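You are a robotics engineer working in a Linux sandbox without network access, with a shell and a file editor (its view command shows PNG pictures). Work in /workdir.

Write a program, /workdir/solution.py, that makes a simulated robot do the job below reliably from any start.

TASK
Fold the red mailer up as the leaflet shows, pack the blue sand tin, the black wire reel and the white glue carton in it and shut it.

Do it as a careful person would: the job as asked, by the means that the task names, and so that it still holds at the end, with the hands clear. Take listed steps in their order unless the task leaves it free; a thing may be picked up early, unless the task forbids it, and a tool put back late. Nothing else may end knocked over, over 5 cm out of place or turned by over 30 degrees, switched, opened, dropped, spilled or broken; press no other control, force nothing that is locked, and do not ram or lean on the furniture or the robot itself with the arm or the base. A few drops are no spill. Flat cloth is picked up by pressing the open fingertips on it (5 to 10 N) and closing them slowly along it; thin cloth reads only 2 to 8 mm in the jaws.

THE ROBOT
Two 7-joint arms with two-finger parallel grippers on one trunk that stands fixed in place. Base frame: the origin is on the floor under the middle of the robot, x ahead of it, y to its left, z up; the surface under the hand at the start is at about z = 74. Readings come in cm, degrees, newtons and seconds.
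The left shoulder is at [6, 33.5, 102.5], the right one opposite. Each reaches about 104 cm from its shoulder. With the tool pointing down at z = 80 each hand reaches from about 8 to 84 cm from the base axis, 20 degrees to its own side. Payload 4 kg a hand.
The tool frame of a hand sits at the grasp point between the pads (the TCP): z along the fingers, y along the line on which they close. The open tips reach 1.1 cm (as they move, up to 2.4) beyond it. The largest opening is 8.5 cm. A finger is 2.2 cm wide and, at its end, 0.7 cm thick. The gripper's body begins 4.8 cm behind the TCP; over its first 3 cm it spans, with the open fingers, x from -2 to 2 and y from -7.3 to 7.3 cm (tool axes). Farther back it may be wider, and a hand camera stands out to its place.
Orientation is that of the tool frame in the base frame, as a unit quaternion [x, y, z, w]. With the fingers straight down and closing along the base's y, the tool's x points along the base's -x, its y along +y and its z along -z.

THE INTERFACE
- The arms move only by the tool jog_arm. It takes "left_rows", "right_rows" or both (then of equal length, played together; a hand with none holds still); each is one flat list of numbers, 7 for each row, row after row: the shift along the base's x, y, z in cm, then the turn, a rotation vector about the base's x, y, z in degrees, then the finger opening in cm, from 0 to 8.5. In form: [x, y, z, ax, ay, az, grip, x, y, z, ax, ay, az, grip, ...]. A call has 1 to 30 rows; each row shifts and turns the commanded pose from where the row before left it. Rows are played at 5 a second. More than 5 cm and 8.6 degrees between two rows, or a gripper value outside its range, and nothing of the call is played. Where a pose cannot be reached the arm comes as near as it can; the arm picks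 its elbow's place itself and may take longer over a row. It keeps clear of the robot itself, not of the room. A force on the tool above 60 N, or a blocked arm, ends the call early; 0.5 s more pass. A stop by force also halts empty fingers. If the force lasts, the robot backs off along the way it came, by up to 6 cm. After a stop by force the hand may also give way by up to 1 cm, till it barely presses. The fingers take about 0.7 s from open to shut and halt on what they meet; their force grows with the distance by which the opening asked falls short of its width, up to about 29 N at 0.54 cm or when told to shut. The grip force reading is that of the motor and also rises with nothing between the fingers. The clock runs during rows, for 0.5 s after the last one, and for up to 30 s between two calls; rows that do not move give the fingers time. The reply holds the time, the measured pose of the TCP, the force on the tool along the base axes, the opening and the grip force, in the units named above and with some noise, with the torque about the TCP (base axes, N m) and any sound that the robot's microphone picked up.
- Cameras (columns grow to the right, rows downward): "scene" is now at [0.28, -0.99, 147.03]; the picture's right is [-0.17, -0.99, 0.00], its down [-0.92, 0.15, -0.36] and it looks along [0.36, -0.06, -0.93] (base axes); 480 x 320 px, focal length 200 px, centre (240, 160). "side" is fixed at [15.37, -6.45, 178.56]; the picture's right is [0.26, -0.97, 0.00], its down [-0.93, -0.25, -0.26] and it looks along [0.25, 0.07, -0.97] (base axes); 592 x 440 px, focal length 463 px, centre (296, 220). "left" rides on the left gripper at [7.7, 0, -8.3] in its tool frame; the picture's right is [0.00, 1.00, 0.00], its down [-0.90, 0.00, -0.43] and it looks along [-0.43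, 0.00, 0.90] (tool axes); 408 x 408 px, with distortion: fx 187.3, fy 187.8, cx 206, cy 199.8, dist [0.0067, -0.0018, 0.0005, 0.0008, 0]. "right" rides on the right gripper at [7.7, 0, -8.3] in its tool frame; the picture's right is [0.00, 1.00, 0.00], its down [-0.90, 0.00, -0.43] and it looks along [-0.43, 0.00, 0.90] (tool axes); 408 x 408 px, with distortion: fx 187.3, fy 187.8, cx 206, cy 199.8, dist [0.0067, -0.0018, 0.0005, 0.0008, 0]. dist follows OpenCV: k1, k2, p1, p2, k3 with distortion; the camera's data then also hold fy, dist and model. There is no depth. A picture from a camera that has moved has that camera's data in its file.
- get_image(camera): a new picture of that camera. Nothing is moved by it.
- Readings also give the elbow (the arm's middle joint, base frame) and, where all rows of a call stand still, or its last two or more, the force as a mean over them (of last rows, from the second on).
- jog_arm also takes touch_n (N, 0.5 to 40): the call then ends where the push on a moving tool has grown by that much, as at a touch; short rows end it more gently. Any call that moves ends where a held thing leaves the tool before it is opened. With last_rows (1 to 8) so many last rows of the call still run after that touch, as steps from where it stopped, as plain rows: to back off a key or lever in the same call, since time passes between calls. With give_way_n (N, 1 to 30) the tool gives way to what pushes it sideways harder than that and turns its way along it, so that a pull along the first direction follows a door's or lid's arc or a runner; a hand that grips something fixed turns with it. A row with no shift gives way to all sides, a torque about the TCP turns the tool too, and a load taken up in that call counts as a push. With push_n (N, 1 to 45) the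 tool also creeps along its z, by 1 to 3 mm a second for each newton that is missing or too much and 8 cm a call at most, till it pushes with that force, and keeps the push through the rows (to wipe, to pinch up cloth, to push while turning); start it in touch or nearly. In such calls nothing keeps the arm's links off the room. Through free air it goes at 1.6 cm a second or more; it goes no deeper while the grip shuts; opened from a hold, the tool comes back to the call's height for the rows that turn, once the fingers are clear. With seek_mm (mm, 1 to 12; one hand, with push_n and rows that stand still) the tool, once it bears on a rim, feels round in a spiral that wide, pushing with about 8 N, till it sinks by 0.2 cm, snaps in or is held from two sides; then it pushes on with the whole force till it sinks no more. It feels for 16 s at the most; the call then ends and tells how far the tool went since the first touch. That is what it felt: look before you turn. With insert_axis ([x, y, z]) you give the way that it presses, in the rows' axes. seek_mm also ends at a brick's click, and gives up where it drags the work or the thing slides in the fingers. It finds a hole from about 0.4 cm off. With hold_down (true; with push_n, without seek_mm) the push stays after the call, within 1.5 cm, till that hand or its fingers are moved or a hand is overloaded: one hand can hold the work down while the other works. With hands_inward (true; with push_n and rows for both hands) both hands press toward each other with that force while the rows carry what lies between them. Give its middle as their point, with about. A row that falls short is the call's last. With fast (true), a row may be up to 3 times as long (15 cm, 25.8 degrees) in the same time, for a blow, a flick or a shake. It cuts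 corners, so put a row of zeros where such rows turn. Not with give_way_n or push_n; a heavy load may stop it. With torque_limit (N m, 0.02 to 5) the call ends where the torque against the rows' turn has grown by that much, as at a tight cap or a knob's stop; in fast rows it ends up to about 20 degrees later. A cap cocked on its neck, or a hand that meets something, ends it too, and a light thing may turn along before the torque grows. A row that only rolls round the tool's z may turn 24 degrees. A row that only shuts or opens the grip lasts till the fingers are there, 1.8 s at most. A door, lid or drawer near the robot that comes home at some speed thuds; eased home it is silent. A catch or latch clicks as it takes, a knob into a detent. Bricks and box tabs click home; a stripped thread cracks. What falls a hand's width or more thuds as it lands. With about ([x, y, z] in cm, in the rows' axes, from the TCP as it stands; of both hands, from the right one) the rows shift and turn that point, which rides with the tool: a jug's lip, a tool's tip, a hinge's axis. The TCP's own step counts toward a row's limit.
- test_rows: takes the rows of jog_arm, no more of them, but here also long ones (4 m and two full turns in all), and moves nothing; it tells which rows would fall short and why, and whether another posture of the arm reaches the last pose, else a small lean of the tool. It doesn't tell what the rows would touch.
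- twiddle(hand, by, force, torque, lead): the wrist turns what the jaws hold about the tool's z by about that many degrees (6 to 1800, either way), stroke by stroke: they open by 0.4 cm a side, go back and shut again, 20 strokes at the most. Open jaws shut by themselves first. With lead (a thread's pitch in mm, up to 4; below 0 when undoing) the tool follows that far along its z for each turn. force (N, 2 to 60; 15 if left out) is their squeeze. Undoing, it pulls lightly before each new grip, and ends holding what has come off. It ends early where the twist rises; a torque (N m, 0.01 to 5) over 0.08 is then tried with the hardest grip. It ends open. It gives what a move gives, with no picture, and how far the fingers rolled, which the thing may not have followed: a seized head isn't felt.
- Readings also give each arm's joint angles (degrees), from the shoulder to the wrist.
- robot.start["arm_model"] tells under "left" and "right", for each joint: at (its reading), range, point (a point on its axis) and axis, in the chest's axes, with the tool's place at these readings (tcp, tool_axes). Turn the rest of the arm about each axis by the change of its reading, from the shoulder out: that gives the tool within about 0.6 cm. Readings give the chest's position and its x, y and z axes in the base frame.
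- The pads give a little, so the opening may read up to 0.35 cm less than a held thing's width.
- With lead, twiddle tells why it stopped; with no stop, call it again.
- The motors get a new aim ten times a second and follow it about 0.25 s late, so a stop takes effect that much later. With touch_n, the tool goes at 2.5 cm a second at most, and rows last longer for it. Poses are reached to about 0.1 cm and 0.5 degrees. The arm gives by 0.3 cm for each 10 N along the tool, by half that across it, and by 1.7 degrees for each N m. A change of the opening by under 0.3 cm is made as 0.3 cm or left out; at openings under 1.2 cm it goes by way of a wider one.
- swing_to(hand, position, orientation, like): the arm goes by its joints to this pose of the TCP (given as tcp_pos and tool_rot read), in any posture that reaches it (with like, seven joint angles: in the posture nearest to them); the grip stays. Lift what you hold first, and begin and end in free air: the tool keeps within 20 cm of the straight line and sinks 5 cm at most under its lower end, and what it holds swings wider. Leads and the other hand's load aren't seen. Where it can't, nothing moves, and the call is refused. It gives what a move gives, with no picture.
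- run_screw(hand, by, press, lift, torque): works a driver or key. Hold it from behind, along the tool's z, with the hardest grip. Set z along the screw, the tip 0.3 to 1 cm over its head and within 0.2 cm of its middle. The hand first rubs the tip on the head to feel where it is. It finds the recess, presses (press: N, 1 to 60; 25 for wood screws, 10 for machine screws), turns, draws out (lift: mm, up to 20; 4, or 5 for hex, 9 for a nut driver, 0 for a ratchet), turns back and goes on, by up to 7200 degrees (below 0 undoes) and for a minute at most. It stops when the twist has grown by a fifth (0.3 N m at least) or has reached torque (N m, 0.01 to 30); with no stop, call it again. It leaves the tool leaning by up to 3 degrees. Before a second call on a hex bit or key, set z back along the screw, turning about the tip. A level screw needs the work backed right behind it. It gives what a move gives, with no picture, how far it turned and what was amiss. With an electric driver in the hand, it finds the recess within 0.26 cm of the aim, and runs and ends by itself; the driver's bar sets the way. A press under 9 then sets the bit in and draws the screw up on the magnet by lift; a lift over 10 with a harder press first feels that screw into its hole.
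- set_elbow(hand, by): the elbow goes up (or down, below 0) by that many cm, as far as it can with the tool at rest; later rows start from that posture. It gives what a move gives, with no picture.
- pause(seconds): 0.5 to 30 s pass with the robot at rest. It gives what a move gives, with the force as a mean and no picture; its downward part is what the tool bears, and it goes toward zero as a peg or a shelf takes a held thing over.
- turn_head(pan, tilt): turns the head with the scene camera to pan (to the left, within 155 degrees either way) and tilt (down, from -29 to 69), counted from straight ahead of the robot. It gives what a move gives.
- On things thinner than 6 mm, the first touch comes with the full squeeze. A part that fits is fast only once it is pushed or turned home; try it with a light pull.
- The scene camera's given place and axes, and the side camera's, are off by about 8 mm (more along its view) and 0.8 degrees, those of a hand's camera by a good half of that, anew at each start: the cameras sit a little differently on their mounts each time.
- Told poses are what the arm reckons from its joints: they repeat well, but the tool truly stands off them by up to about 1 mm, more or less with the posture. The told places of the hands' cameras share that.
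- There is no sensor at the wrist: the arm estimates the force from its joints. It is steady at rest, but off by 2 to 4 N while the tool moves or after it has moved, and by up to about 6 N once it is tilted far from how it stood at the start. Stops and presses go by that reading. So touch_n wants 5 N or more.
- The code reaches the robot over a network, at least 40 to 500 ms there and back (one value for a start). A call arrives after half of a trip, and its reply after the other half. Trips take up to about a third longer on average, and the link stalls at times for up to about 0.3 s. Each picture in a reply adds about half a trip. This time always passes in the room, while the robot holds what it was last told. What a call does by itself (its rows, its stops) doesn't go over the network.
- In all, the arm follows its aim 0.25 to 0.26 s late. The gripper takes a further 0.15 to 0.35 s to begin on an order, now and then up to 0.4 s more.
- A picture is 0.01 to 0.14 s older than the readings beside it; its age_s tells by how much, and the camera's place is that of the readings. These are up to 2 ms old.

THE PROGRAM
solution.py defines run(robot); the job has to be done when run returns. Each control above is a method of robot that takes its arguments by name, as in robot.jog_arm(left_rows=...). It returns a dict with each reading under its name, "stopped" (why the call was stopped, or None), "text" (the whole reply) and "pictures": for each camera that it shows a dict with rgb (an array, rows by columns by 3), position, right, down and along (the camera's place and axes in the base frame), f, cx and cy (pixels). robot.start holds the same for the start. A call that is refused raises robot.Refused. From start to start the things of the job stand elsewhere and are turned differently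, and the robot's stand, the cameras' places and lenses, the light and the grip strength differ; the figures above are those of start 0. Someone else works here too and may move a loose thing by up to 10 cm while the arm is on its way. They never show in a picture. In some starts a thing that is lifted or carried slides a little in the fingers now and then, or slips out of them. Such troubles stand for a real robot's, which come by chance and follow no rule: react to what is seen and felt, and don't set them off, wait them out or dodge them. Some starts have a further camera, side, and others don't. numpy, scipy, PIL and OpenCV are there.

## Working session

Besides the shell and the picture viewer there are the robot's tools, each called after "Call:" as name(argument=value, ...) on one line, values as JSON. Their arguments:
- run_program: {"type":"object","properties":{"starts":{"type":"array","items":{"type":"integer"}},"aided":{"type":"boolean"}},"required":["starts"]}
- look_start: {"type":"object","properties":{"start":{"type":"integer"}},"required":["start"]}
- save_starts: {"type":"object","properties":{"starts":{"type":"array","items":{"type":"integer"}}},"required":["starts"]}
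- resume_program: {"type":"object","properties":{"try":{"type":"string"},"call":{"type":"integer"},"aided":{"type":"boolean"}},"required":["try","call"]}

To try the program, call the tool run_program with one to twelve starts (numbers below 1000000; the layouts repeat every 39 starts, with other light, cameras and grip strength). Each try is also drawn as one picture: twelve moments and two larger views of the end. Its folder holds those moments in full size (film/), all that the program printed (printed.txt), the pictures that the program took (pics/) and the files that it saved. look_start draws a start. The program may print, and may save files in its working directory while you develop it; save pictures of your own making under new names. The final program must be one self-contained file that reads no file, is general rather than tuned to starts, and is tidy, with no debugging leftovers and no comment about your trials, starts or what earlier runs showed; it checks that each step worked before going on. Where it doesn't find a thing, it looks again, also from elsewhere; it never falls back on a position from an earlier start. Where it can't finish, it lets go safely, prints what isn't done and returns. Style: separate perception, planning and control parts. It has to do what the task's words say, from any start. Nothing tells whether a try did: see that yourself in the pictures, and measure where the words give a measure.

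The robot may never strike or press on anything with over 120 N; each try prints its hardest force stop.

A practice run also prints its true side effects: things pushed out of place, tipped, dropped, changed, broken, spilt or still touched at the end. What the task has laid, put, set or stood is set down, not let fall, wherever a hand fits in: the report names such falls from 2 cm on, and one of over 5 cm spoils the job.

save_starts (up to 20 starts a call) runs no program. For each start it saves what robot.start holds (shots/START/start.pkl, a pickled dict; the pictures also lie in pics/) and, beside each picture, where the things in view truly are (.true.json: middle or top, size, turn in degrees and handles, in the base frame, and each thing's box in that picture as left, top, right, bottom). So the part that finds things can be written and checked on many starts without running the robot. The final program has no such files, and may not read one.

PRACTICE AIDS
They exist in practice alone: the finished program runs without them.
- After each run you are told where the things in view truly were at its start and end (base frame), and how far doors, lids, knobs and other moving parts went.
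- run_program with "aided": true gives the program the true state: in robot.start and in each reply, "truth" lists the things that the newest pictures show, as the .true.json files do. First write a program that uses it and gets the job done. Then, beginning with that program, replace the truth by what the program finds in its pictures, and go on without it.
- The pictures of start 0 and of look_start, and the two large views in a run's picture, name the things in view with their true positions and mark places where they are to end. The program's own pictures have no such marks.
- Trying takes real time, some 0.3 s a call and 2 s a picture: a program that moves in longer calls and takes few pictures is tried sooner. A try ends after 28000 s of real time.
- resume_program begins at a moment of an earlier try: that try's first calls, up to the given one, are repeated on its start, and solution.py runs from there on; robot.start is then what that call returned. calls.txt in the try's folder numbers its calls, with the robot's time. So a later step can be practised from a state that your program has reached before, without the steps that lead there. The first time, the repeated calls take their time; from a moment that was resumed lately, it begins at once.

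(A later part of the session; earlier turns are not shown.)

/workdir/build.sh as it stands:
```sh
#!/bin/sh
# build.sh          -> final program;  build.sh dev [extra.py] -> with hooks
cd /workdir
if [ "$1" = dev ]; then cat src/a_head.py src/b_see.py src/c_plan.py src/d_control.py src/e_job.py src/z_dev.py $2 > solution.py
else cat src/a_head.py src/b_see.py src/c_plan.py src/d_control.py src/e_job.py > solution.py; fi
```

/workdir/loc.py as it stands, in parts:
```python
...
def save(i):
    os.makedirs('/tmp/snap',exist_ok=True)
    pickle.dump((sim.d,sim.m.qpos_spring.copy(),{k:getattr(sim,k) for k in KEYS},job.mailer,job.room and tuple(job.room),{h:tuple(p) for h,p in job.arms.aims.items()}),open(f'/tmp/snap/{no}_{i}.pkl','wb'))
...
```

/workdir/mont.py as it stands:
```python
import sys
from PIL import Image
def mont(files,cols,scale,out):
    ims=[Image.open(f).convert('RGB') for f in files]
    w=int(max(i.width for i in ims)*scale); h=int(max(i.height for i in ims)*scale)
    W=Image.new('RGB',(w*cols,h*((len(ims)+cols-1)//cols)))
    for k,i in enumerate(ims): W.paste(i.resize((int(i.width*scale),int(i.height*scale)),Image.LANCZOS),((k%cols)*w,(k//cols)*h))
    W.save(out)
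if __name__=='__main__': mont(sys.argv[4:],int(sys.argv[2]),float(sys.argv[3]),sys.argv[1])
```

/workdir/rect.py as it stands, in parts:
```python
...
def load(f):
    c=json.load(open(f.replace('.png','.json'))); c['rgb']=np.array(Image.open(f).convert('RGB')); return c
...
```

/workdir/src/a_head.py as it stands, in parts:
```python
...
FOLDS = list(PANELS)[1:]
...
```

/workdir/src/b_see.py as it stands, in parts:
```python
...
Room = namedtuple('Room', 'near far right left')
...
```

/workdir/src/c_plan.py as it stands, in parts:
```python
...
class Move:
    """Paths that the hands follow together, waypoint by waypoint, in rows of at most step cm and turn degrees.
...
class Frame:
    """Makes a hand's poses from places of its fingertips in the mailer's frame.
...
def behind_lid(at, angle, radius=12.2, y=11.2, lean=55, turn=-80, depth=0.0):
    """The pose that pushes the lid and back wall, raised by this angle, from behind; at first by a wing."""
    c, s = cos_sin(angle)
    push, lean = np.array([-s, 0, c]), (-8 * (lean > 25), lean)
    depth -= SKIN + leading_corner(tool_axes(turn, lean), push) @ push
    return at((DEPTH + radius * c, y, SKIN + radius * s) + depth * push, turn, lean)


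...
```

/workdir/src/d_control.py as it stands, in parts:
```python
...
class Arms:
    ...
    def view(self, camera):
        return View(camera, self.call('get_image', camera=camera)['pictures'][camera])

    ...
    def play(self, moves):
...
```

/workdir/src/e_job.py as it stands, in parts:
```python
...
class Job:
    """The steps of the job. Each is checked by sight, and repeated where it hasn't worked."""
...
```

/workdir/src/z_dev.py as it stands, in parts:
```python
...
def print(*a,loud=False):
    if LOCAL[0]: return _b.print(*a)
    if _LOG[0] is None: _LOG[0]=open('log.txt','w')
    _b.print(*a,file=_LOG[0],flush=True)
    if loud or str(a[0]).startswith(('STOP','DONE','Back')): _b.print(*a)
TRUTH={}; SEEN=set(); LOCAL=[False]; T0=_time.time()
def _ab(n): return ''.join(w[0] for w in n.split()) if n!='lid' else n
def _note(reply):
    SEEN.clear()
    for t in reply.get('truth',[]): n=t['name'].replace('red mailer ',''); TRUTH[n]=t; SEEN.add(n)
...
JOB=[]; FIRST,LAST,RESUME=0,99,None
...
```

View /workdir/runs/024_start38/film.png

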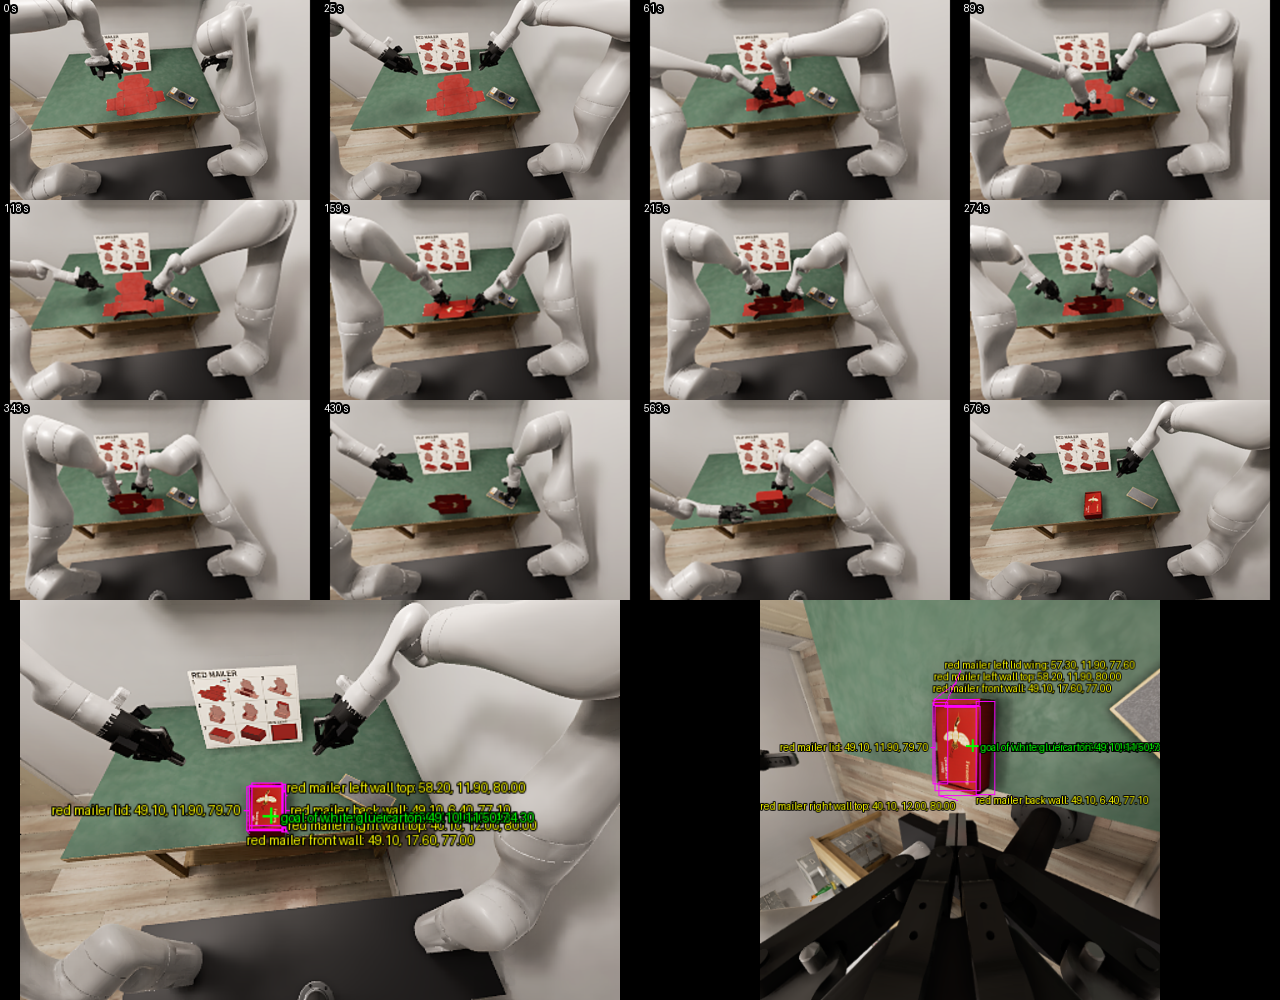

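```bash
cd /workdir; grep -v '^    [0-9]' runs/024_start31/log.txt | cut -c1-170 | grep -v -e see1 -e 's=0.0' -e elbow; echo; sed -n '/\[1\]/,$p' runs/024_start34/log.txt | grep -v -e 'F(.*R(.*28.6' | cut -c1-170 | head -64
```

```text
[0] find the mailer t=0
 cal q=0.97 [ 0.31 -0.06 -0.38 -0.48  0.01 -0.33] [ 0.03 -0.23 -1.6   0.2  -0.15 -0.06] [-0.09  0.12  0.21]
 room 18.0 66.0 -13.0 77.0
[1] fold the front wall up t=31
 see2 t=51 (32.9,9.4,-4) q=0.97 err(-0.10,0.05,0.3) fw=19/23
 see2 t=75 (32.8,9.5,-4) q=0.97 err(-0.13,0.10,0.4) fw=98/95 lfe=-44/-44 rfe=-44/-44
[2] fold the back wall up t=75
 see2 t=90 (35.2,12.0,-0) q=0.96 err(-0.08,0.06,-0.1) fw=94/90
 see2 t=118 (33.6,11.5,-0) q=0.68 err(-0.81,0.02,0.6) fw=-11/78 bw=1/30
   t=128 STOP stopped in row 3 (right hand): the force on the tool changed by as muc
Backing off: a hand met something
 see2 t=136 (37.8,11.7,5) q=0.91 err(-0.10,0.03,0.3) fw=86/83 bw=30/29
 see2 t=161 (37.8,11.8,5) q=0.89 err(-0.10,0.08,0.5) bw=51/49
   t=195 STOP stopped in row 3 (right hand): the held thing left the tool; the comma
 see2 t=199 (37.8,11.8,5) q=0.91 err(0.01,0.00,0.5) bw=98/99 lbe=-43/-44 rbe=-43/-44
[3] fold the ears in with the right hand t=199
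 see2 t=224 (49.1,12.3,180) q=0.93 err(0.02,0.10,0.4) 
 see2 t=278 (49.1,12.4,181) q=0.94 err(0.02,0.04,-0.4) bw=90/88 lfe=86/87 lbe=86/88
[4] fold the ears in with the left hand t=278
 see2 t=332 (49.1,12.2,181) q=0.95 err(0.04,0.04,-0.3) rfe=86/85 rbe=86/87
[5] roll a side wall with the left hand t=332
   t=386 heard: click, click
 see2 t=395 (49.2,11.7,181) q=0.83 err(-0.01,0.04,-0.3) row=89/90 rwt=90/88 riw=90/91
[6] roll a side wall with the right hand t=395
   t=449 heard: click, click
 see2 t=459 (49.0,12.0,181) q=0.80 err(-0.11,0.06,-0.3) low=90/90 lwt=90/91 liw=90/88
[7] pack the blue sand tin t=459
  tin c0.2 [ 41.5 -21.2  74. ] s=0.92 err[-0.1   0.1  -0.95]
  reel c0.2 [ 34.3 -19.8  75. ] s=0.71 err[0.1 0.  0. ]
  carton c0.2 [ 27.3 -18.4  75. ] s=0.81 err[0.1 0.  0. ] 0
  tin c0.1 [ 41.1 -21.5  74. ] s=0.84 err[-0.5  -0.2  -0.95]
 see2 t=491 (49.0,11.9,181) q=0.79 err(-0.12,0.04,-0.3) 
  tin c0.15 [47.3 15.8 75. ] s=0.56 err[0.14 0.06 0.75]
[8] pack the black wire reel t=491
  reel c0.2 [ 34.3 -19.8  75. ] s=0.68 err[0.1 0.  0. ]
  carton c0.2 [ 27.3 -18.4  75. ] s=0.81 err[ 0.1 -0.1  0. ] 0
  reel c0.1 [ 34.3 -19.8  75. ] s=0.80 err[0.1 0.  0. ]
 see2 t=521 (48.8,11.9,181) q=0.81 err(-0.28,0.04,-0.4) 
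  reel c0.15 [46.5  9.6 74. ] s=0.41 err[-0.1   0.32 -0.3 ]
[9] pack the white glue carton t=521
  reel c0.2 [ 19.9 -41.2  75. ] s=0.55 err[-26.7 -50.5   0.7]
  carton c0.2 [ 27.3 -18.4  75. ] s=0.79 err[ 0.1 -0.1  0. ] 0
  carton c0.1 [ 27.4 -18.4  75. ] s=0.90 err[ 0.2 -0.1  0. ] 0
 see2 t=559 (48.9,11.9,181) q=0.81 err(-0.15,0.05,-0.3) 
  carton c0.15 [51.4 13.6 75. ] s=0.71 err[0.14 1.48 0.7 ] 0
[10] fold the tuck flap t=559
 see2 t=598 (48.9,11.7,181) q=0.84 err(-0.02,0.06,-0.2) tf=55/56
[11] fold a wing with the left hand t=598
 see2 t=637 (48.7,11.3,181) q=0.87 err(-0.09,0.01,0.1) rlw=93/90
[12] fold a wing with the right hand t=637
 see2 t=682 (48.6,11.4,181) q=0.82 err(-0.08,0.05,0.1) llw=96/91
[13] shut the lid t=682
 see2 t=701 (49.0,12.1,270) q=0.84 err(-0.01,0.01,0.1) 
   t=722 STOP stopped in row 11 (left hand): the held thing left the tool; the comma
 see2 t=739 (49.0,12.0,270) q=0.88 err(0.02,0.02,0.1) lid=90/91 tf=85/88 rfe=83/90
DONE t=739

[1] fold the front wall up t=31
    0 t=36 L(-13.3,-2.5,0.8)F(-1,0,2) R(1.2,-2.2,1.3)F(0,0,0) box(0.1,-0.2,0.2)
    1 t=38 L(-13.1,-2.6,0.1)F(-1,0,1) R(1.0,-2.1,0.6)F(1,-7,26)
    2 t=40 L(-12.2,-2.5,0.0)F(-22,0,10) R(1.1,-2.0,0.6)F(6,-4,22) box(0.3,0.0,0.2)
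   elbow left t=41 [ 35  26 132] [ 16  46 -13  97  15  38 -10]
   elbow left t=43 [ 32  25 134] [ 18  41  -8 113  19  14 -14]
    3 t=48 L(-9.3,-2.6,4.3)F(0,-1,2) box(0.6,0.1,0.2)
    4 t=49 L(-12.0,5.0,14.1)F(-1,-1,1) R(0.5,-2.2,10.4)F(0,1,-1) box(0.2,-0.1,0.2)
 see2 t=51 (63.2,10.3,-26) q=0.99 err(0.04,0.18,0.1) fw=0/2
    0 t=55 L(-13.3,-2.5,0.8)F(-1,-1,2) R(1.3,-2.1,1.3)F(0,-1,-1) box(0.0,-0.2,-0.1)
    1 t=57 L(-13.1,-2.5,0.1)F(-1,-2,2) R(1.1,-2.1,0.6)F(1,-9,28)
    2 t=59 L(-12.0,-2.4,0.0)F(-23,1,12) R(1.3,-2.0,0.6)F(7,-5,24) box(0.5,0.0,-0.1)
   elbow left t=61 [ 33  21 132] [24 45  1 97 -2 37  4]
   elbow left t=63 [ 31  23 134] [ 23  40   0 112  -2  13   5]
    3 t=67 L(-9.8,-2.4,4.4)F(-9,0,6) fw=51
    4 t=69 L(-11.9,5.1,14.1)F(-1,0,1) R(0.6,-2.2,10.5)F(1,1,-1) box(0.4,-0.1,-0.1) fw=23
 see2 t=71 (63.5,10.2,-26) q=0.98 err(0.02,0.19,0.3) fw=24/23
    0 t=74 L(-13.6,5.0,0.7)F(-1,0,2) R(1.2,-2.1,1.3)F(1,0,0) box(0.1,-0.2,-0.3)
    1 t=76 L(-13.4,5.0,0.2)F(-1,0,3) R(1.0,-2.0,0.6)F(-1,-8,28)
    2 t=87 L(-1.8,5.1,1.6)F(-10,0,22) box(0.5,0.1,-2.3) fw=161 lfe=-79 rfe=-79
    3 t=91 L(-9.4,7.0,13.0)F(-1,-1,1) fw=95 lfe=-44 rfe=-44
    4 t=93 R(1.1,-2.1,12.5)F(2,1,0) box(0.2,0.0,-2.3)
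 see2 t=95 (63.7,10.3,-28) q=0.94 err(0.04,0.15,0.1) fw=98/95 lfe=-44/-44 rfe=-43/-44
[2] fold the back wall up t=95
    0 t=101 L(-5.7,0.0,7.5)F(-2,0,1) R(2.8,-23.8,28.5)F(1,1,0) box(0.0,-0.2,-0.1)
    1 t=104 L(-5.8,0.0,3.6)F(0,-1,2)
    2 t=105 L(-5.7,0.1,2.3)F(1,-1,3)g0.28 fw=90
    3 t=107 L(-13.4,-5.1,2.4)F(-1,-1,2)g0.28 box(-8.4,-2.6,27.9)
    4 t=109 L(-13.5,-5.1,3.5)F(-1,-1,2)
    5 t=110 L(-14.6,-5.7,13.5)F(-2,-1,0)
    0 t=114 L(-0.1,17.2,28.7)F(0,0,6) R(-0.1,-17.2,28.5)F(1,-1,0) box(0.0,-0.1,0.0)
 see2 t=114 (55.1,12.0,0) q=0.96 err(-0.04,0.12,0.3) 
    0 t=118 L(-5.6,3.0,11.9)F(-1,1,3) R(9.8,-11.4,14.4)F(0,0,1) box(0.0,-0.1,-0.3)
    1 t=122 L(-5.6,3.0,3.4)F(-2,0,1)
    2 t=124 L(-5.6,3.0,2.2)F(-1,-1,2)g0.28 R(9.8,-8.5,6.3)F(0,0,1)
    3 t=126 R(9.9,-4.4,0.4)F(-3,-2,14)
    4 t=131 L(2.2,3.2,12.7)F(-4,2,2)g0.28 box(3.7,0.0,-0.3) fw=41 bw=66
    5 t=134 R(9.8,-21.5,16.4)F(0,2,-1) box(5.8,-0.2,-0.3) fw=63 bw=36
    6 t=136 L(-5.7,3.0,2.2)F(-1,2,2)g0.28 box(-0.1,-0.2,-0.3) fw=90 bw=29
    7 t=137 L(-5.6,3.0,3.5)F(0,1,2) fw=85
    8 t=139 L(-5.6,5.0,13.0)F(-1,1,1)
 see2 t=142 (54.9,12.0,-0) q=0.93 err(-0.05,0.19,-0.0) fw=89/85 bw=29/28
   elbow right t=149 [ 35 -23 132] [ 20  46  -8  98 -54  27 -68]
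    0 t=151 L(17.4,16.9,1.7)F(-2,0,7) R(-1.6,-6.5,1.1)F(0,-3,28) box(0.1,-0.1,0.0) fw=88
    1 t=157 L(2.9,11.3,12.1)F(-1,2,6) box(-0.2,0.1,2.0) bw=97 lid=6 llw=14 rlw=-4
    2 t=159 L(15.7,20.0,7.1)F(0,-1,6) bw=47 lid=1 llw=1 rlw=-1
    3 t=162 L(2.0,23.9,19.9)F(-1,-2,5) R(-1.7,-6.7,12.6)F(1,0,-1) fw=84
    0 t=166 L(0.0,17.2,28.5)F(-2,-1,5) R(0.0,-17.2,28.7)F(0,2,0)
 see2 t=166 (54.7,12.2,2) q=0.95 err(0.03,0.11,-0.3) bw=48/46
    0 t=172 L(16.3,11.1,6.2)F(-2,-1,6) R(-2.4,-13.8,0.8)F(-4,-4,29)g3.80 box(0.0,-0.1,0.3)
    1 t=178 L(2.8,4.0,3.6)F(5,0,13) bw=140 lbe=-4 rbe=-5
    2 t=188 L(2.1,3.9,1.8)F(3,1,25) bw=162 lid=-6 lbe=-77 rbe=-77
    3 t=194 L(12.9,20.0,14.1)F(-2,-1,4) fw=66 bw=98 lid=0 lbe=-42 rbe=-42
   t=196 STOP stopped in row 3 (right hand): the held thing left the tool; the comma
    4 t=197 L(2.0,24.0,20.0)F(0,-1,4) R(-2.5,-13.8,12.7)F(0,-1,-2)
    0 t=200 L(0.6,17.2,28.6)F(-2,0,5) R(-0.5,-17.2,28.7)F(1,1,-1)
 see2 t=200 (54.7,12.3,2) q=0.73 err(0.01,0.21,-0.0) bw=99/98 lbe=-41/-42 rbe=-42/-42
[3] fold the ears in with the right hand t=200
    0 t=205 L(-5.6,-0.1,7.4)F(-1,0,2) R(-0.4,-24.5,28.5)F(1,1,0) box(0.0,-0.2,0.0)
   t=207 STOP stopped in row 1 (left hand): the force on the tool changed by as much
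    1 t=207 L(-5.9,-0.1,5.2)F(-3,1,6)
Backing off: a hand met something
    0 t=211 L(-5.6,0.0,25.1)F(0,-1,2) R(-0.4,-24.5,28.5)F(1,0,0)
    0 t=214 L(0.7,17.3,28.5)F(-2,0,5) R(-0.6,-17.2,28.5)F(1,-2,1)
```

```bash
cd /workdir; sed -n '/\[0\]/,$p' runs/024_start22/log.txt | grep -v -e 'F(.*R(.*,2[78]\.[0-9])' | cut -c1-170 | sed -n '2,3p;18,70p'; for s in 38 31; do grep -B2 -A1 'bw=16' runs/024_start$s/log.txt | cut -c1-150; done; grep -A9 'see2 t=90' runs/024_start31/log.txt | cut -c1-150
```

```text
    0 t=22 L(2.3,21.1,25.2)F(0,-5,-2) R(3.0,-21.3,24.9)F(-1,0,-1) box(0.3,-0.2,0.0)
    0 t=27 L(6.5,11.9,30.8)F(1,-2,-1) R(1.2,-12.8,31.1)F(-1,-2,0)
    4 t=77 L(1.1,2.2,12.4)F(0,-5,-1)
 see2 t=79 (32.1,15.6,6) q=0.98 err(-0.21,0.07,-0.3) fw=98/96 lfe=-43/-44 rfe=-44/-44
[2] fold the back wall up t=79
    0 t=86 R(-5.6,0.1,7.4)F(1,-1,1) L(5.4,26.5,28.6)F(2,-5,-2)
    1 t=88 R(-5.7,0.0,3.5)F(1,-2,0)
    2 t=90 R(-5.6,0.0,2.3)F(2,0,2)g0.29 fw=90
    3 t=92 R(-2.5,3.0,2.3)F(1,-1,0)g0.29 box(3.1,2.4,-5.7)
    4 t=94 R(-2.5,3.0,3.3)F(0,0,-1)
    5 t=96 R(-3.8,3.2,13.2)F(1,-1,-2)
 see2 t=100 (34.8,18.4,-0) q=0.98 err(-0.20,0.06,-0.0) fw=93/88
    0 t=105 R(-5.7,-3.0,12.0)F(0,1,-1) L(9.9,11.4,14.3)F(2,-4,-1)
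    1 t=109 R(-5.8,-3.0,3.4)F(2,-3,2)
    2 t=112 R(-5.7,-3.0,2.2)F(0,-1,0)g0.29 L(9.9,8.4,6.4)F(1,-4,-2)
    3 t=114 L(9.8,4.4,0.3)F(0,-1,20)
    4 t=119 R(2.2,-3.1,12.6)F(0,-3,-2)g0.32 box(3.6,-0.2,0.0) fw=40 bw=68
    5 t=121 L(9.8,21.5,16.4)F(2,-4,0) box(5.3,-0.1,0.0) fw=58 bw=42
    6 t=124 R(-5.7,-3.0,2.2)F(1,-1,3)g0.29 box(0.0,-0.1,0.0) fw=90 bw=30
    7 t=126 R(-5.7,-3.0,3.5)F(0,-2,0) fw=84
    8 t=127 R(-5.7,-5.0,13.1)F(0,0,-1)
 see2 t=131 (34.5,18.3,-0) q=0.93 err(-0.17,0.08,-0.5) fw=87/84 bw=30/30
   elbow right t=137 [ 18 -30 142] [ 18  18 -21 123 -40  27 -93]
   elbow right t=141 [ 20 -24 141] [ 35  24 -10 122 -61  18 -78]
    0 t=144 L(17.5,16.9,1.7)F(4,-6,-1) R(-2.0,-6.3,1.0)F(-2,-8,37) box(0.2,0.0,0.5)
    1 t=150 L(3.1,11.1,12.1)F(6,-5,-1) bw=100 lid=7 llw=13 rlw=-3
    2 t=154 L(15.8,19.9,7.1)F(4,-8,-2) bw=49 llw=2
   elbow right t=158 [ 32 -18 132] [  31   46  -22  122   23  -13 -158]
   elbow right t=162 [ 28 -20 136] [  33   38  -21  123   38   -9 -177]
    3 t=164 L(2.1,23.9,20.0)F(2,-4,0) R(-1.7,-6.6,12.5)F(1,1,-1) lid=1
   elbow right t=170 [ 19 -28 142] [ 24  20 -19 118 -49  24 -59]
 see2 t=172 (34.5,18.4,-0) q=0.89 err(-0.16,0.07,-0.4) bw=48/48
   elbow right t=178 [ 21 -28 141] [ 19  23 -20 126 -63  22 -61]
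    0 t=183 L(16.3,11.3,6.1)F(2,-4,-2) R(-2.5,-13.6,0.8)F(-5,-8,38)g3.83
    1 t=189 L(3.0,4.1,3.4)F(9,-1,18) bw=141 lbe=-6 rbe=-7
   t=191 STOP stopped in row 6 (left hand): the force on the tool passed its limit a
    2 t=191 L(2.7,4.2,3.0)F(3,0,4) box(-0.1,0.0,1.4) bw=144 lbe=-20 rbe=-20
Backing off: stopped in row 6 (left hand): the force on the tool passed its limit at 68 N (the readings are from after the stop); the commanded pose is now the measured o
    0 t=197 L(2.5,6.2,24.4)F(2,-3,-3) R(-2.4,-17.8,25.2)F(0,-1,0) box(-5.2,0.7,19.4) bw=77 lbe=-8 rbe=-8
 see2 t=201 (29.2,19.2,19) q=0.85 err(-0.07,0.08,-0.4) bw=78/77 lbe=-6/-8 rbe=-6/-8
   elbow left t=208 [ 22  49 138] [-44  32  28 125 -44  74 154]
   elbow left t=211 [ 23  60 129] [-57  50   8 115 -53  69 166]
    0 t=213 L(16.3,11.4,6.1)F(1,-6,-3) R(-2.5,-13.6,0.8)F(-2,-6,39)g3.83 box(0.0,-0.1,0.4)
   elbow right t=215 [ 33 -20 132] [ 27  45  -8 121 -81  30 -26]
   elbow left t=218 [ 22  55 134] [-52  41   2 132 -61  60 169]
    1 t=223 L(2.4,11.4,11.9)F(0,-7,-1)
Backing off: a hand fell short
    0 t=229 L(1.4,17.1,25.6)F(3,-5,-3) R(-2.5,-17.9,23.8)F(-1,-1,0) box(-1.9,0.1,11.4)
    0 t=232 L(10.3,14.3,28.2)F(1,-5,-1) R(-0.5,-17.7,26.6)F(0,-2,2)
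 see2 t=232 (27.4,18.6,30) q=0.92 err(-0.04,-0.06,-0.3) bw=77/77 lbe=-6/-8 rbe=-6/-8
   elbow left t=241 [ 11  64 130] [-80  49  -9 131 -52  50 170]
    0 t=243 L(16.2,11.2,6.2)F(1,-5,-3) R(-2.5,-13.7,0.8)F(-5,-4,34)g3.80 box(0.1,0.0,0.3)
   elbow left t=246 [ 10  63 132] [-81  46 -20 141 -62  40 173]
    1 t=248 L(11.5,11.1,10.9)F(1,-6,-2)
Backing off: a hand fell short
    0 t=147 L(16.2,11.2,6.3)F(-3,1,1) R(-2.5,-13.7,0.8)F(-1,-4,32)g3.76
    1 t=152 L(2.9,4.1,3.6)F(7,3,14) box(0.0,0.1,0.5) bw=140 lbe=-4 rbe=-6
    2 t=162 L(2.0,4.0,1.8)F(0,1,28) bw=162 lid=-15 lbe=-78 llw=0 rbe=-78
    3 t=168 L(13.0,20.1,14.1)F(-3,1,0) bw=98 lid=0 lbe=-42 rbe=-42
   elbow left t=172 [ 27  45 137] [-29  36 -15 140 -84  34  90]
    1 t=176 L(2.8,4.0,3.5)F(10,-1,15) bw=142 lbe=-7 rbe=-8
    2 t=186 L(1.9,4.0,1.8)F(4,3,38) box(0.0,0.0,0.5) bw=163 lid=-16 lbe=-79 llw=1 rbe=-79
    3 t=193 L(13.0,20.0,14.0)F(-2,-4,-2) bw=99 lbe=-44 llw=4 rbe=-44
 see2 t=90 (35.2,12.0,-0) q=0.96 err(-0.08,0.06,-0.1) fw=94/90
    0 t=94 R(-5.7,-2.8,12.0)F(1,-1,3) L(9.7,11.6,14.3)F(0,0,-1) box(0.1,-0.1,0.1)
    1 t=98 R(-5.7,-2.9,3.4)F(0,0,1)
    2 t=100 R(-5.7,-2.9,2.2)F(-1,0,1)g0.27 L(9.8,8.6,6.3)F(-1,0,1)
    3 t=102 L(9.7,4.4,0.4)F(-2,1,24)
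    4 t=107 R(2.3,-3.0,12.7)F(-2,1,0)g0.27 box(3.7,-0.2,0.1) fw=39 bw=69
    5 t=109 L(9.7,21.5,16.4)F(-1,-1,-2) box(5.7,0.0,0.1) fw=61 bw=39
    6 t=112 R(-5.6,-2.9,2.2)F(0,1,2)g0.27 box(0.0,-0.1,0.1) fw=90 bw=30
    7 t=113 R(-5.7,-2.9,3.5)F(-2,0,1) fw=83
    8 t=115 R(-5.6,-4.9,12.9)F(-1,1,1) box(-0.8,-0.5,-0.9) fw=78
```

```bash
cd /workdir; ls runs/024_start22/film; awk 'NR>=66 && NR<=78' runs/024_start22/calls.txt | cut -c1-200; python3 mont.py v/a.png 2 1.3 $(ls runs/024_start22/film/* | sed -n '7,10p')
```

```text
00_0s.png
01_27s.png
02_33s.png
03_51s.png
04_75s.png
05_100s.png
06_119s.png
07_144s.png
08_173s.png
09_208s.png
10_232s.png
11_262s.png
66 172.5 s jog_arm
67 172.9 s get_image
68 173.6 s get_image
69 177.4 s jog_arm
70 178.5 s set_elbow
71 180.1 s jog_arm
72 183.3 s jog_arm
73 189.1 s jog_arm
74 191.1 s jog_arm
75 197.0 s jog_arm
76 201.1 s jog_arm
77 201.4 s get_image
78 202.0 s get_image
```

View /workdir/v/a.png

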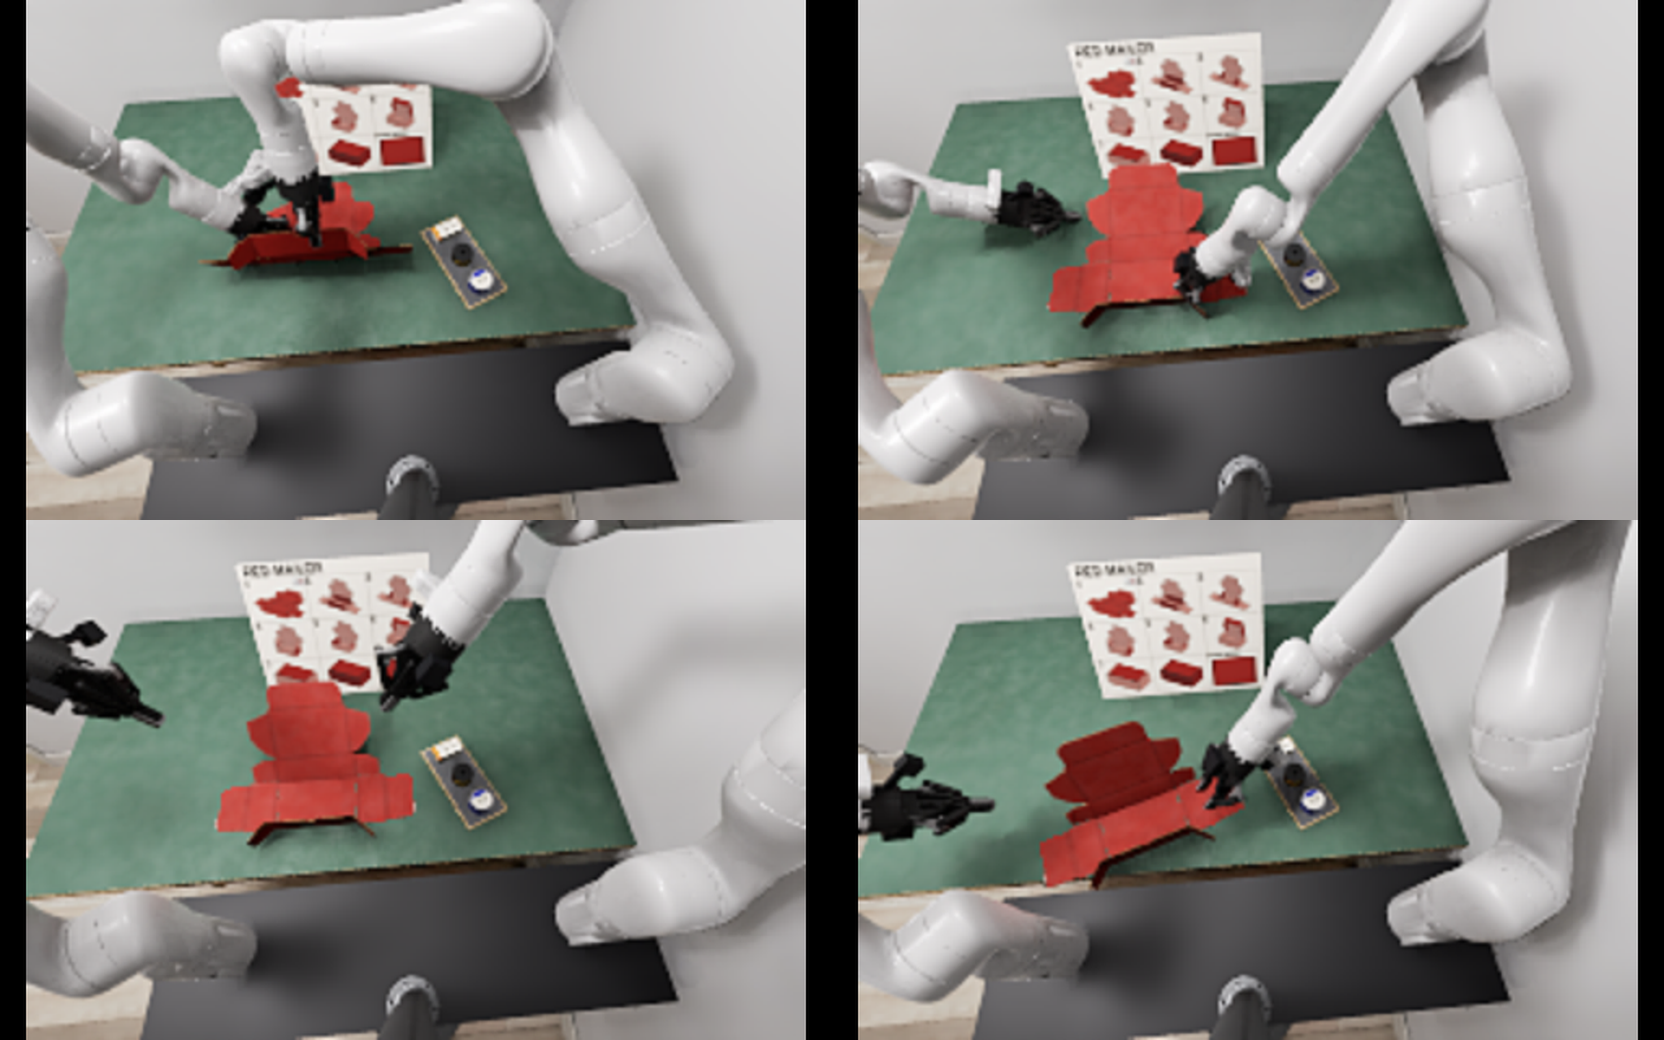

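```bash
cd /workdir; cat > x1.py <<'E'

def setup(robot,mailer,room):
    _note(robot.start); job=Job(robot); JOB.append(job); job.mailer.update(mailer); job.room=Room(*room); return job
def run(robot):
    job=setup(robot,{'x':34.5,'y':18.4,'heading':-0.4},(20,66,-6,72)); A=job.arms; m=job.mailer
    at,aid=Frame(m,'left'),Frame(m,'right')
    A.aims={'left':behind_lid(at,155,4.3,4,15,0),'right':aid((-2.5,14.6,-1.4),90,(0,35),3.6,lead=-Z)}
    A.view('side'); A.view('scene')
    def show(tag):
        print(tag,*[f"{_ab(n)}={TRUTH[n]['now']:.0f}{'' if n in SEEN else '?'}" for n in FOLDS if n in TRUTH and abs(TRUTH[n]['now'])>0.5],np.round(A.readings['left_contact_force']),np.round(A.readings['right_contact_force']),np.round(A.readings['left_joint angles']),loud=True)
    show('start')
    try:
        for a,d in((158,0),(161,.2),(163,.5),(165,.8),(165,1.1),(165,1.4),(165,1.6)):
            A.play([Move(behind_lid(at,a,4.2,4,15,0,d),step=0.6,wait=0.4)]); show(f'{a} {d}')
            if d in(.8,1.4): A.view('right'); A.view('left')
    except Trouble as e: print('STOP',e); show('end')
E
./build.sh dev x1.py
```

```text
(no output)
```

Call:
resume_program(try="024_start22", call=73, aided=true)

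```text
start 22: the program ran to its end; ended at 204 s after 13 calls; force stops 0; side effects: kit box back is still touched; kit box right side is still touched; picture: runs/025_start22/film.png
truly, at the start (base frame, cm): red mailer middle [32.6, 15.4, 74.1], turned -84.0 degrees; blue sand tin middle [30.7, -17.6, 76.5], turned -67.0 degrees; red mailer inside top [33.0, 15.5, 74.3], turned -84.0 degrees; black wire reel middle [37.7, -14.6, 76.3], turned -67.0 degrees; white glue carton middle [44.2, -11.9, 76.3], turned -67.0 degrees; red mailer lid middle [49.4, 17.1, 74.1], turned to -0.0 degrees (shut 90.0, open 0.0); refill goods board middle [37.3, -14.8, 74.5], turned -67.0 degrees; red mailer left lid wing middle [48.5, 27.4, 74.1], turned to 0.0 degrees (shut 90.0, open 0.0); red mailer tuck flap middle [57.4, 17.9, 74.1], turned to -0.0 degrees (shut 90.0, open 0.0); red mailer back wall middle [41.1, 16.3, 74.1], turned to -0.0 degrees (shut 90.0, open 0.0); red mailer left back ear middle [39.8, 27.7, 74.1], turned to 0.0 degrees (shut 90.0, open 0.0); red mailer right lid wing middle [50.6, 6.9, 74.1], turned to 0.0 degrees (shut 90.0, open 0.0); red mailer right back ear middle [42.1, 4.9, 74.1], turned to 0.0 degrees (shut 90.0, open 0.0); mailer leaflet middle [75.1, 10.3, 87.3], turned -90.0 degrees; red mailer right inner wall middle [34.4, -3.1, 74.1], turned to 0.0 degrees (shut 90.0, open 0.0); red mailer left outer wall middle [31.4, 27.6, 74.1], turned to -0.0 degrees (shut 90.0, open 0.0)
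truly, at the end (base frame, cm): red mailer middle [34.7, 18.4, 74.1], turned -90.0 degrees; blue sand tin middle [30.7, -17.6, 76.5], turned -67.0 degrees; red mailer inside top [35.1, 18.4, 74.3], turned -90.0 degrees; black wire reel middle [37.7, -14.6, 76.3], turned -67.0 degrees; red mailer right wall top middle [34.7, 2.9, 74.1], turned to 2.3 degrees (shut 90.0, open 0.0); red mailer right outer wall middle [34.7, 6.1, 74.1], turned to -0.2 degrees (shut 90.0, open 0.0); red mailer left back ear middle [38.4, 27.9, 77.3], turned to -78.8 degrees (shut 90.0, open 0.0); red mailer right inner wall middle [34.7, -0.3, 74.3], turned to -0.0 degrees (shut 90.0, open 0.0); red mailer right lid wing middle [30.2, 8.1, 78.9], turned to -1.2 degrees (shut 90.0, open 0.0); red mailer back wall middle [37.6, 18.4, 75.0], turned to 163.4 degrees (shut 90.0, open 0.0); red mailer right front ear middle [27.0, 7.6, 76.6], turned to -43.8 degrees (shut 90.0, open 0.0); red mailer lid middle [30.2, 18.4, 78.8], turned to -16.9 degrees (shut 90.0, open 0.0); red mailer right back ear middle [38.4, 8.9, 77.3], turned to -78.8 degrees (shut 90.0, open 0.0); red mailer left lid wing middle [30.2, 28.7, 78.9], turned to 0.1 degrees (shut 90.0, open 0.0); red mailer left outer wall middle [34.7, 30.6, 74.1], turned to 0.0 degrees (shut 90.0, open 0.0); red mailer front wall middle [28.7, 18.4, 77.0], turned to 81.7 degrees (shut 90.0, open 0.0)
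truly, parts that move: red mailer lid turns from 90 (shut) to 0 (open) degrees: -0 at the start, -16.9 to 6.6 on the way, -16.9 at the end; red mailer left lid wing turns from 90 (shut) to 0 (open) degrees: 0 at the start, 0 to 12.9 on the way, 0.1 at the end; red mailer tuck flap turns from 90 (shut) to 0 (open) degrees: -0 at the start, -0 to 0.4 on the way, 0.4 at the end; red mailer back wall turns from 90 (shut) to 0 (open) degrees: -0 at the start, -0 to 163.4 on the way, 163.4 at the end; red mailer left back ear turns from 90 (shut) to 0 (open) degrees: 0 at the start, -78.8 to 0.5 on the way, -78.8 at the end; red mailer right lid wing turns from 90 (shut) to 0 (open) degrees: 0 at the start, -2.7 to 0.1 on the way, -1.2 at the end; red mailer right back ear turns from 90 (shut) to 0 (open) degrees: 0 at the start, -78.8 to 0.1 on the way, -78.8 at the end; red mailer right inner wall turns from 90 (shut) to 0 (open) degrees: 0 at the start, 0 to 0 on the way, -0 at the end
start bw=144 lid=1 lbe=-14 llw=1 rfe=-44 rbe=-14 rlw=-1 rwt=2 [ 9. -1. 18.] [-4. -7. 38.] [ 15.  30.  17. 132. -54.  30.  50.]
158 0 bw=147 lid=1 lbe=-24 llw=1 rfe=-44 rbe=-24 rlw=-1 rwt=2 [ 5.  1. 15.] [-5. -7. 38.] [ 15.  30.  16. 132. -55.  29.  50.]
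161 0.2 bw=150 lid=1 lbe=-32 llw=1 rfe=-44 rbe=-32 rlw=-1 rwt=2 [ 6.  1. 22.] [-4. -7. 38.] [ 14.  31.  16. 132. -56.  29.  51.]
163 0.5 bw=154 lid=-1 lbe=-45 llw=1 rfe=-44 rbe=-45 rlw=-1 rwt=2 [ 7.  0. 25.] [-4. -7. 38.] [ 14.  31.  15. 133. -57.  28.  53.]
165 0.8 bw=161 lid=-12 lbe=-70 rfe=-44 rbe=-70 rlw=-1 rwt=2 [ 7. -0. 24.] [-4. -7. 37.] [ 13.  32.  14. 133. -58.  27.  54.]
165 1.1 fw=82 bw=162 lid=-15 lbe=-78 rfe=-44 rbe=-78 rlw=-1 rwt=2 [ 6. -0. 29.] [-4. -7. 37.] [ 12.  32.  13. 133. -59.  27.  55.]
165 1.4 fw=82 bw=163 lid=-16 lbe=-79 rfe=-44 rbe=-79 rlw=-1 rwt=2 [ 7. -1. 35.] [-4. -7. 37.] [ 12.  32.  13. 133. -59.  26.  55.]
165 1.6 fw=82 bw=163 lid=-17 lbe=-79 rfe=-44 rbe=-79 rlw=-1 rwt=2 [ 8. -1. 39.] [-4. -7. 37.] [ 12.  32.  13. 134. -60.  26.  56.]
```

```bash
cd /workdir; cat > show.py <<'E'
"""show.py out scale file.pkl... : draws the fitted (green) and true (cyan) model over dumped views"""
import sys,pickle,numpy as np,cv2
from PIL import Image
G={}; exec(''.join(open(f'/workdir/src/{n}.py').read() for n in('a_head','b_see')),G)
def draw(raw,ms,crop=True,S=2):
    v=G['View'](*raw); im=cv2.resize(np.ascontiguousarray(raw[1]['rgb'][...,:3]),None,fx=S,fy=S,interpolation=cv2.INTER_CUBIC)
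    for m,col in ms:
        for c,h in G['silhouette'](v,m,G['place_panels'](m))[1]: cv2.polylines(im,[(c[h]*S*8).round().astype(np.int32)],True,col,1,cv2.LINE_AA,3)
    return im[:int(250*S)] if crop else im
if __name__=='__main__':
    rows=[]
    for f in sys.argv[1:]:
        raws,rest,T,SEEN=pickle.load(open(f,'rb')); ms=[(rest[-1],(0,255,255))] if 'track' in f else []
        ims=[draw(r,ms,S=1.6) for r in raws[:2]]; rows.append(np.hstack(ims+[ims[0]*0]*(2-len(ims))))
    Image.fromarray(np.vstack(rows)).save('/workdir/v/a.png')
E
ls runs/024_start31/*.pkl | head -8; python3 show.py runs/024_start31/005_track.pkl runs/024_start38/005_track.pkl
```

```text
runs/024_start31/001_cal.pkl
runs/024_start31/002_track.pkl
runs/024_start31/003_track.pkl
runs/024_start31/004_track.pkl
runs/024_start31/005_track.pkl
runs/024_start31/006_track.pkl
runs/024_start31/007_track.pkl
runs/024_start31/008_track.pkl
```

View /workdir/v/a.png

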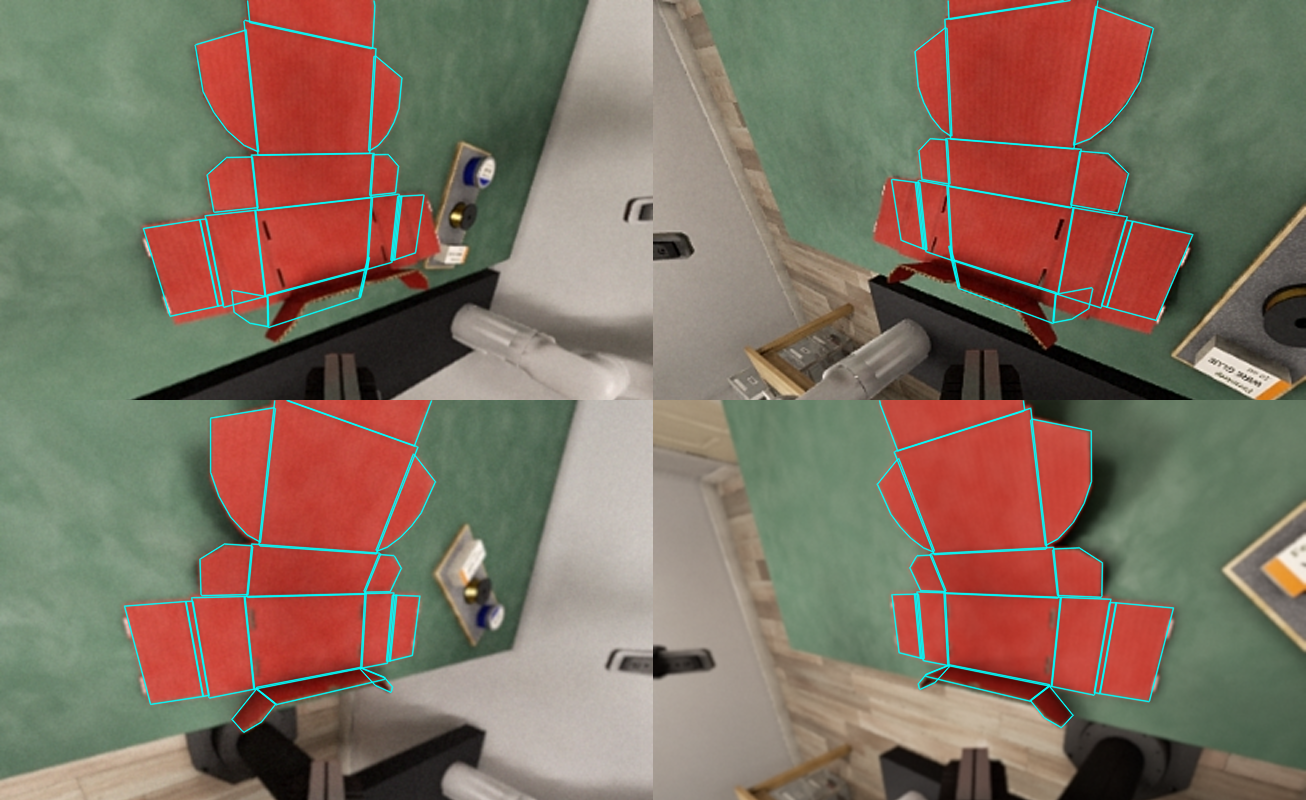

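```bash
cd /workdir; ls runs/024_start38/ | grep track | tr '\n' ' '; python3 show.py runs/024_start38/0{16,29,53}_track.pkl 2>&1 | tail -1
```

```text
002_track.pkl 003_track.pkl 004_track.pkl 005_track.pkl 006_track.pkl 007_track.pkl 008_track.pkl 009_track.pkl 010_track.pkl 011_track.pkl 012_track.pkl 013_track.pkl 014_track.pkl 015_track.pkl 016_track.pkl 022_track.pkl 029_track.pkl 036_track.pkl 038_track.pkl 039_track.pkl 040_track.pkl 041_track.pkl 042_track.pkl 043_track.pkl 044_track.pkl 045_track.pkl FileNotFoundError: [Errno 2] No such file or directory: 'runs/024_start38/053_track.pkl'
```

```bash
cd /workdir; python3 show.py runs/024_start38/0{29,43,45}_track.pkl 2>&1 | tail -1
```

```text
(no output)
```

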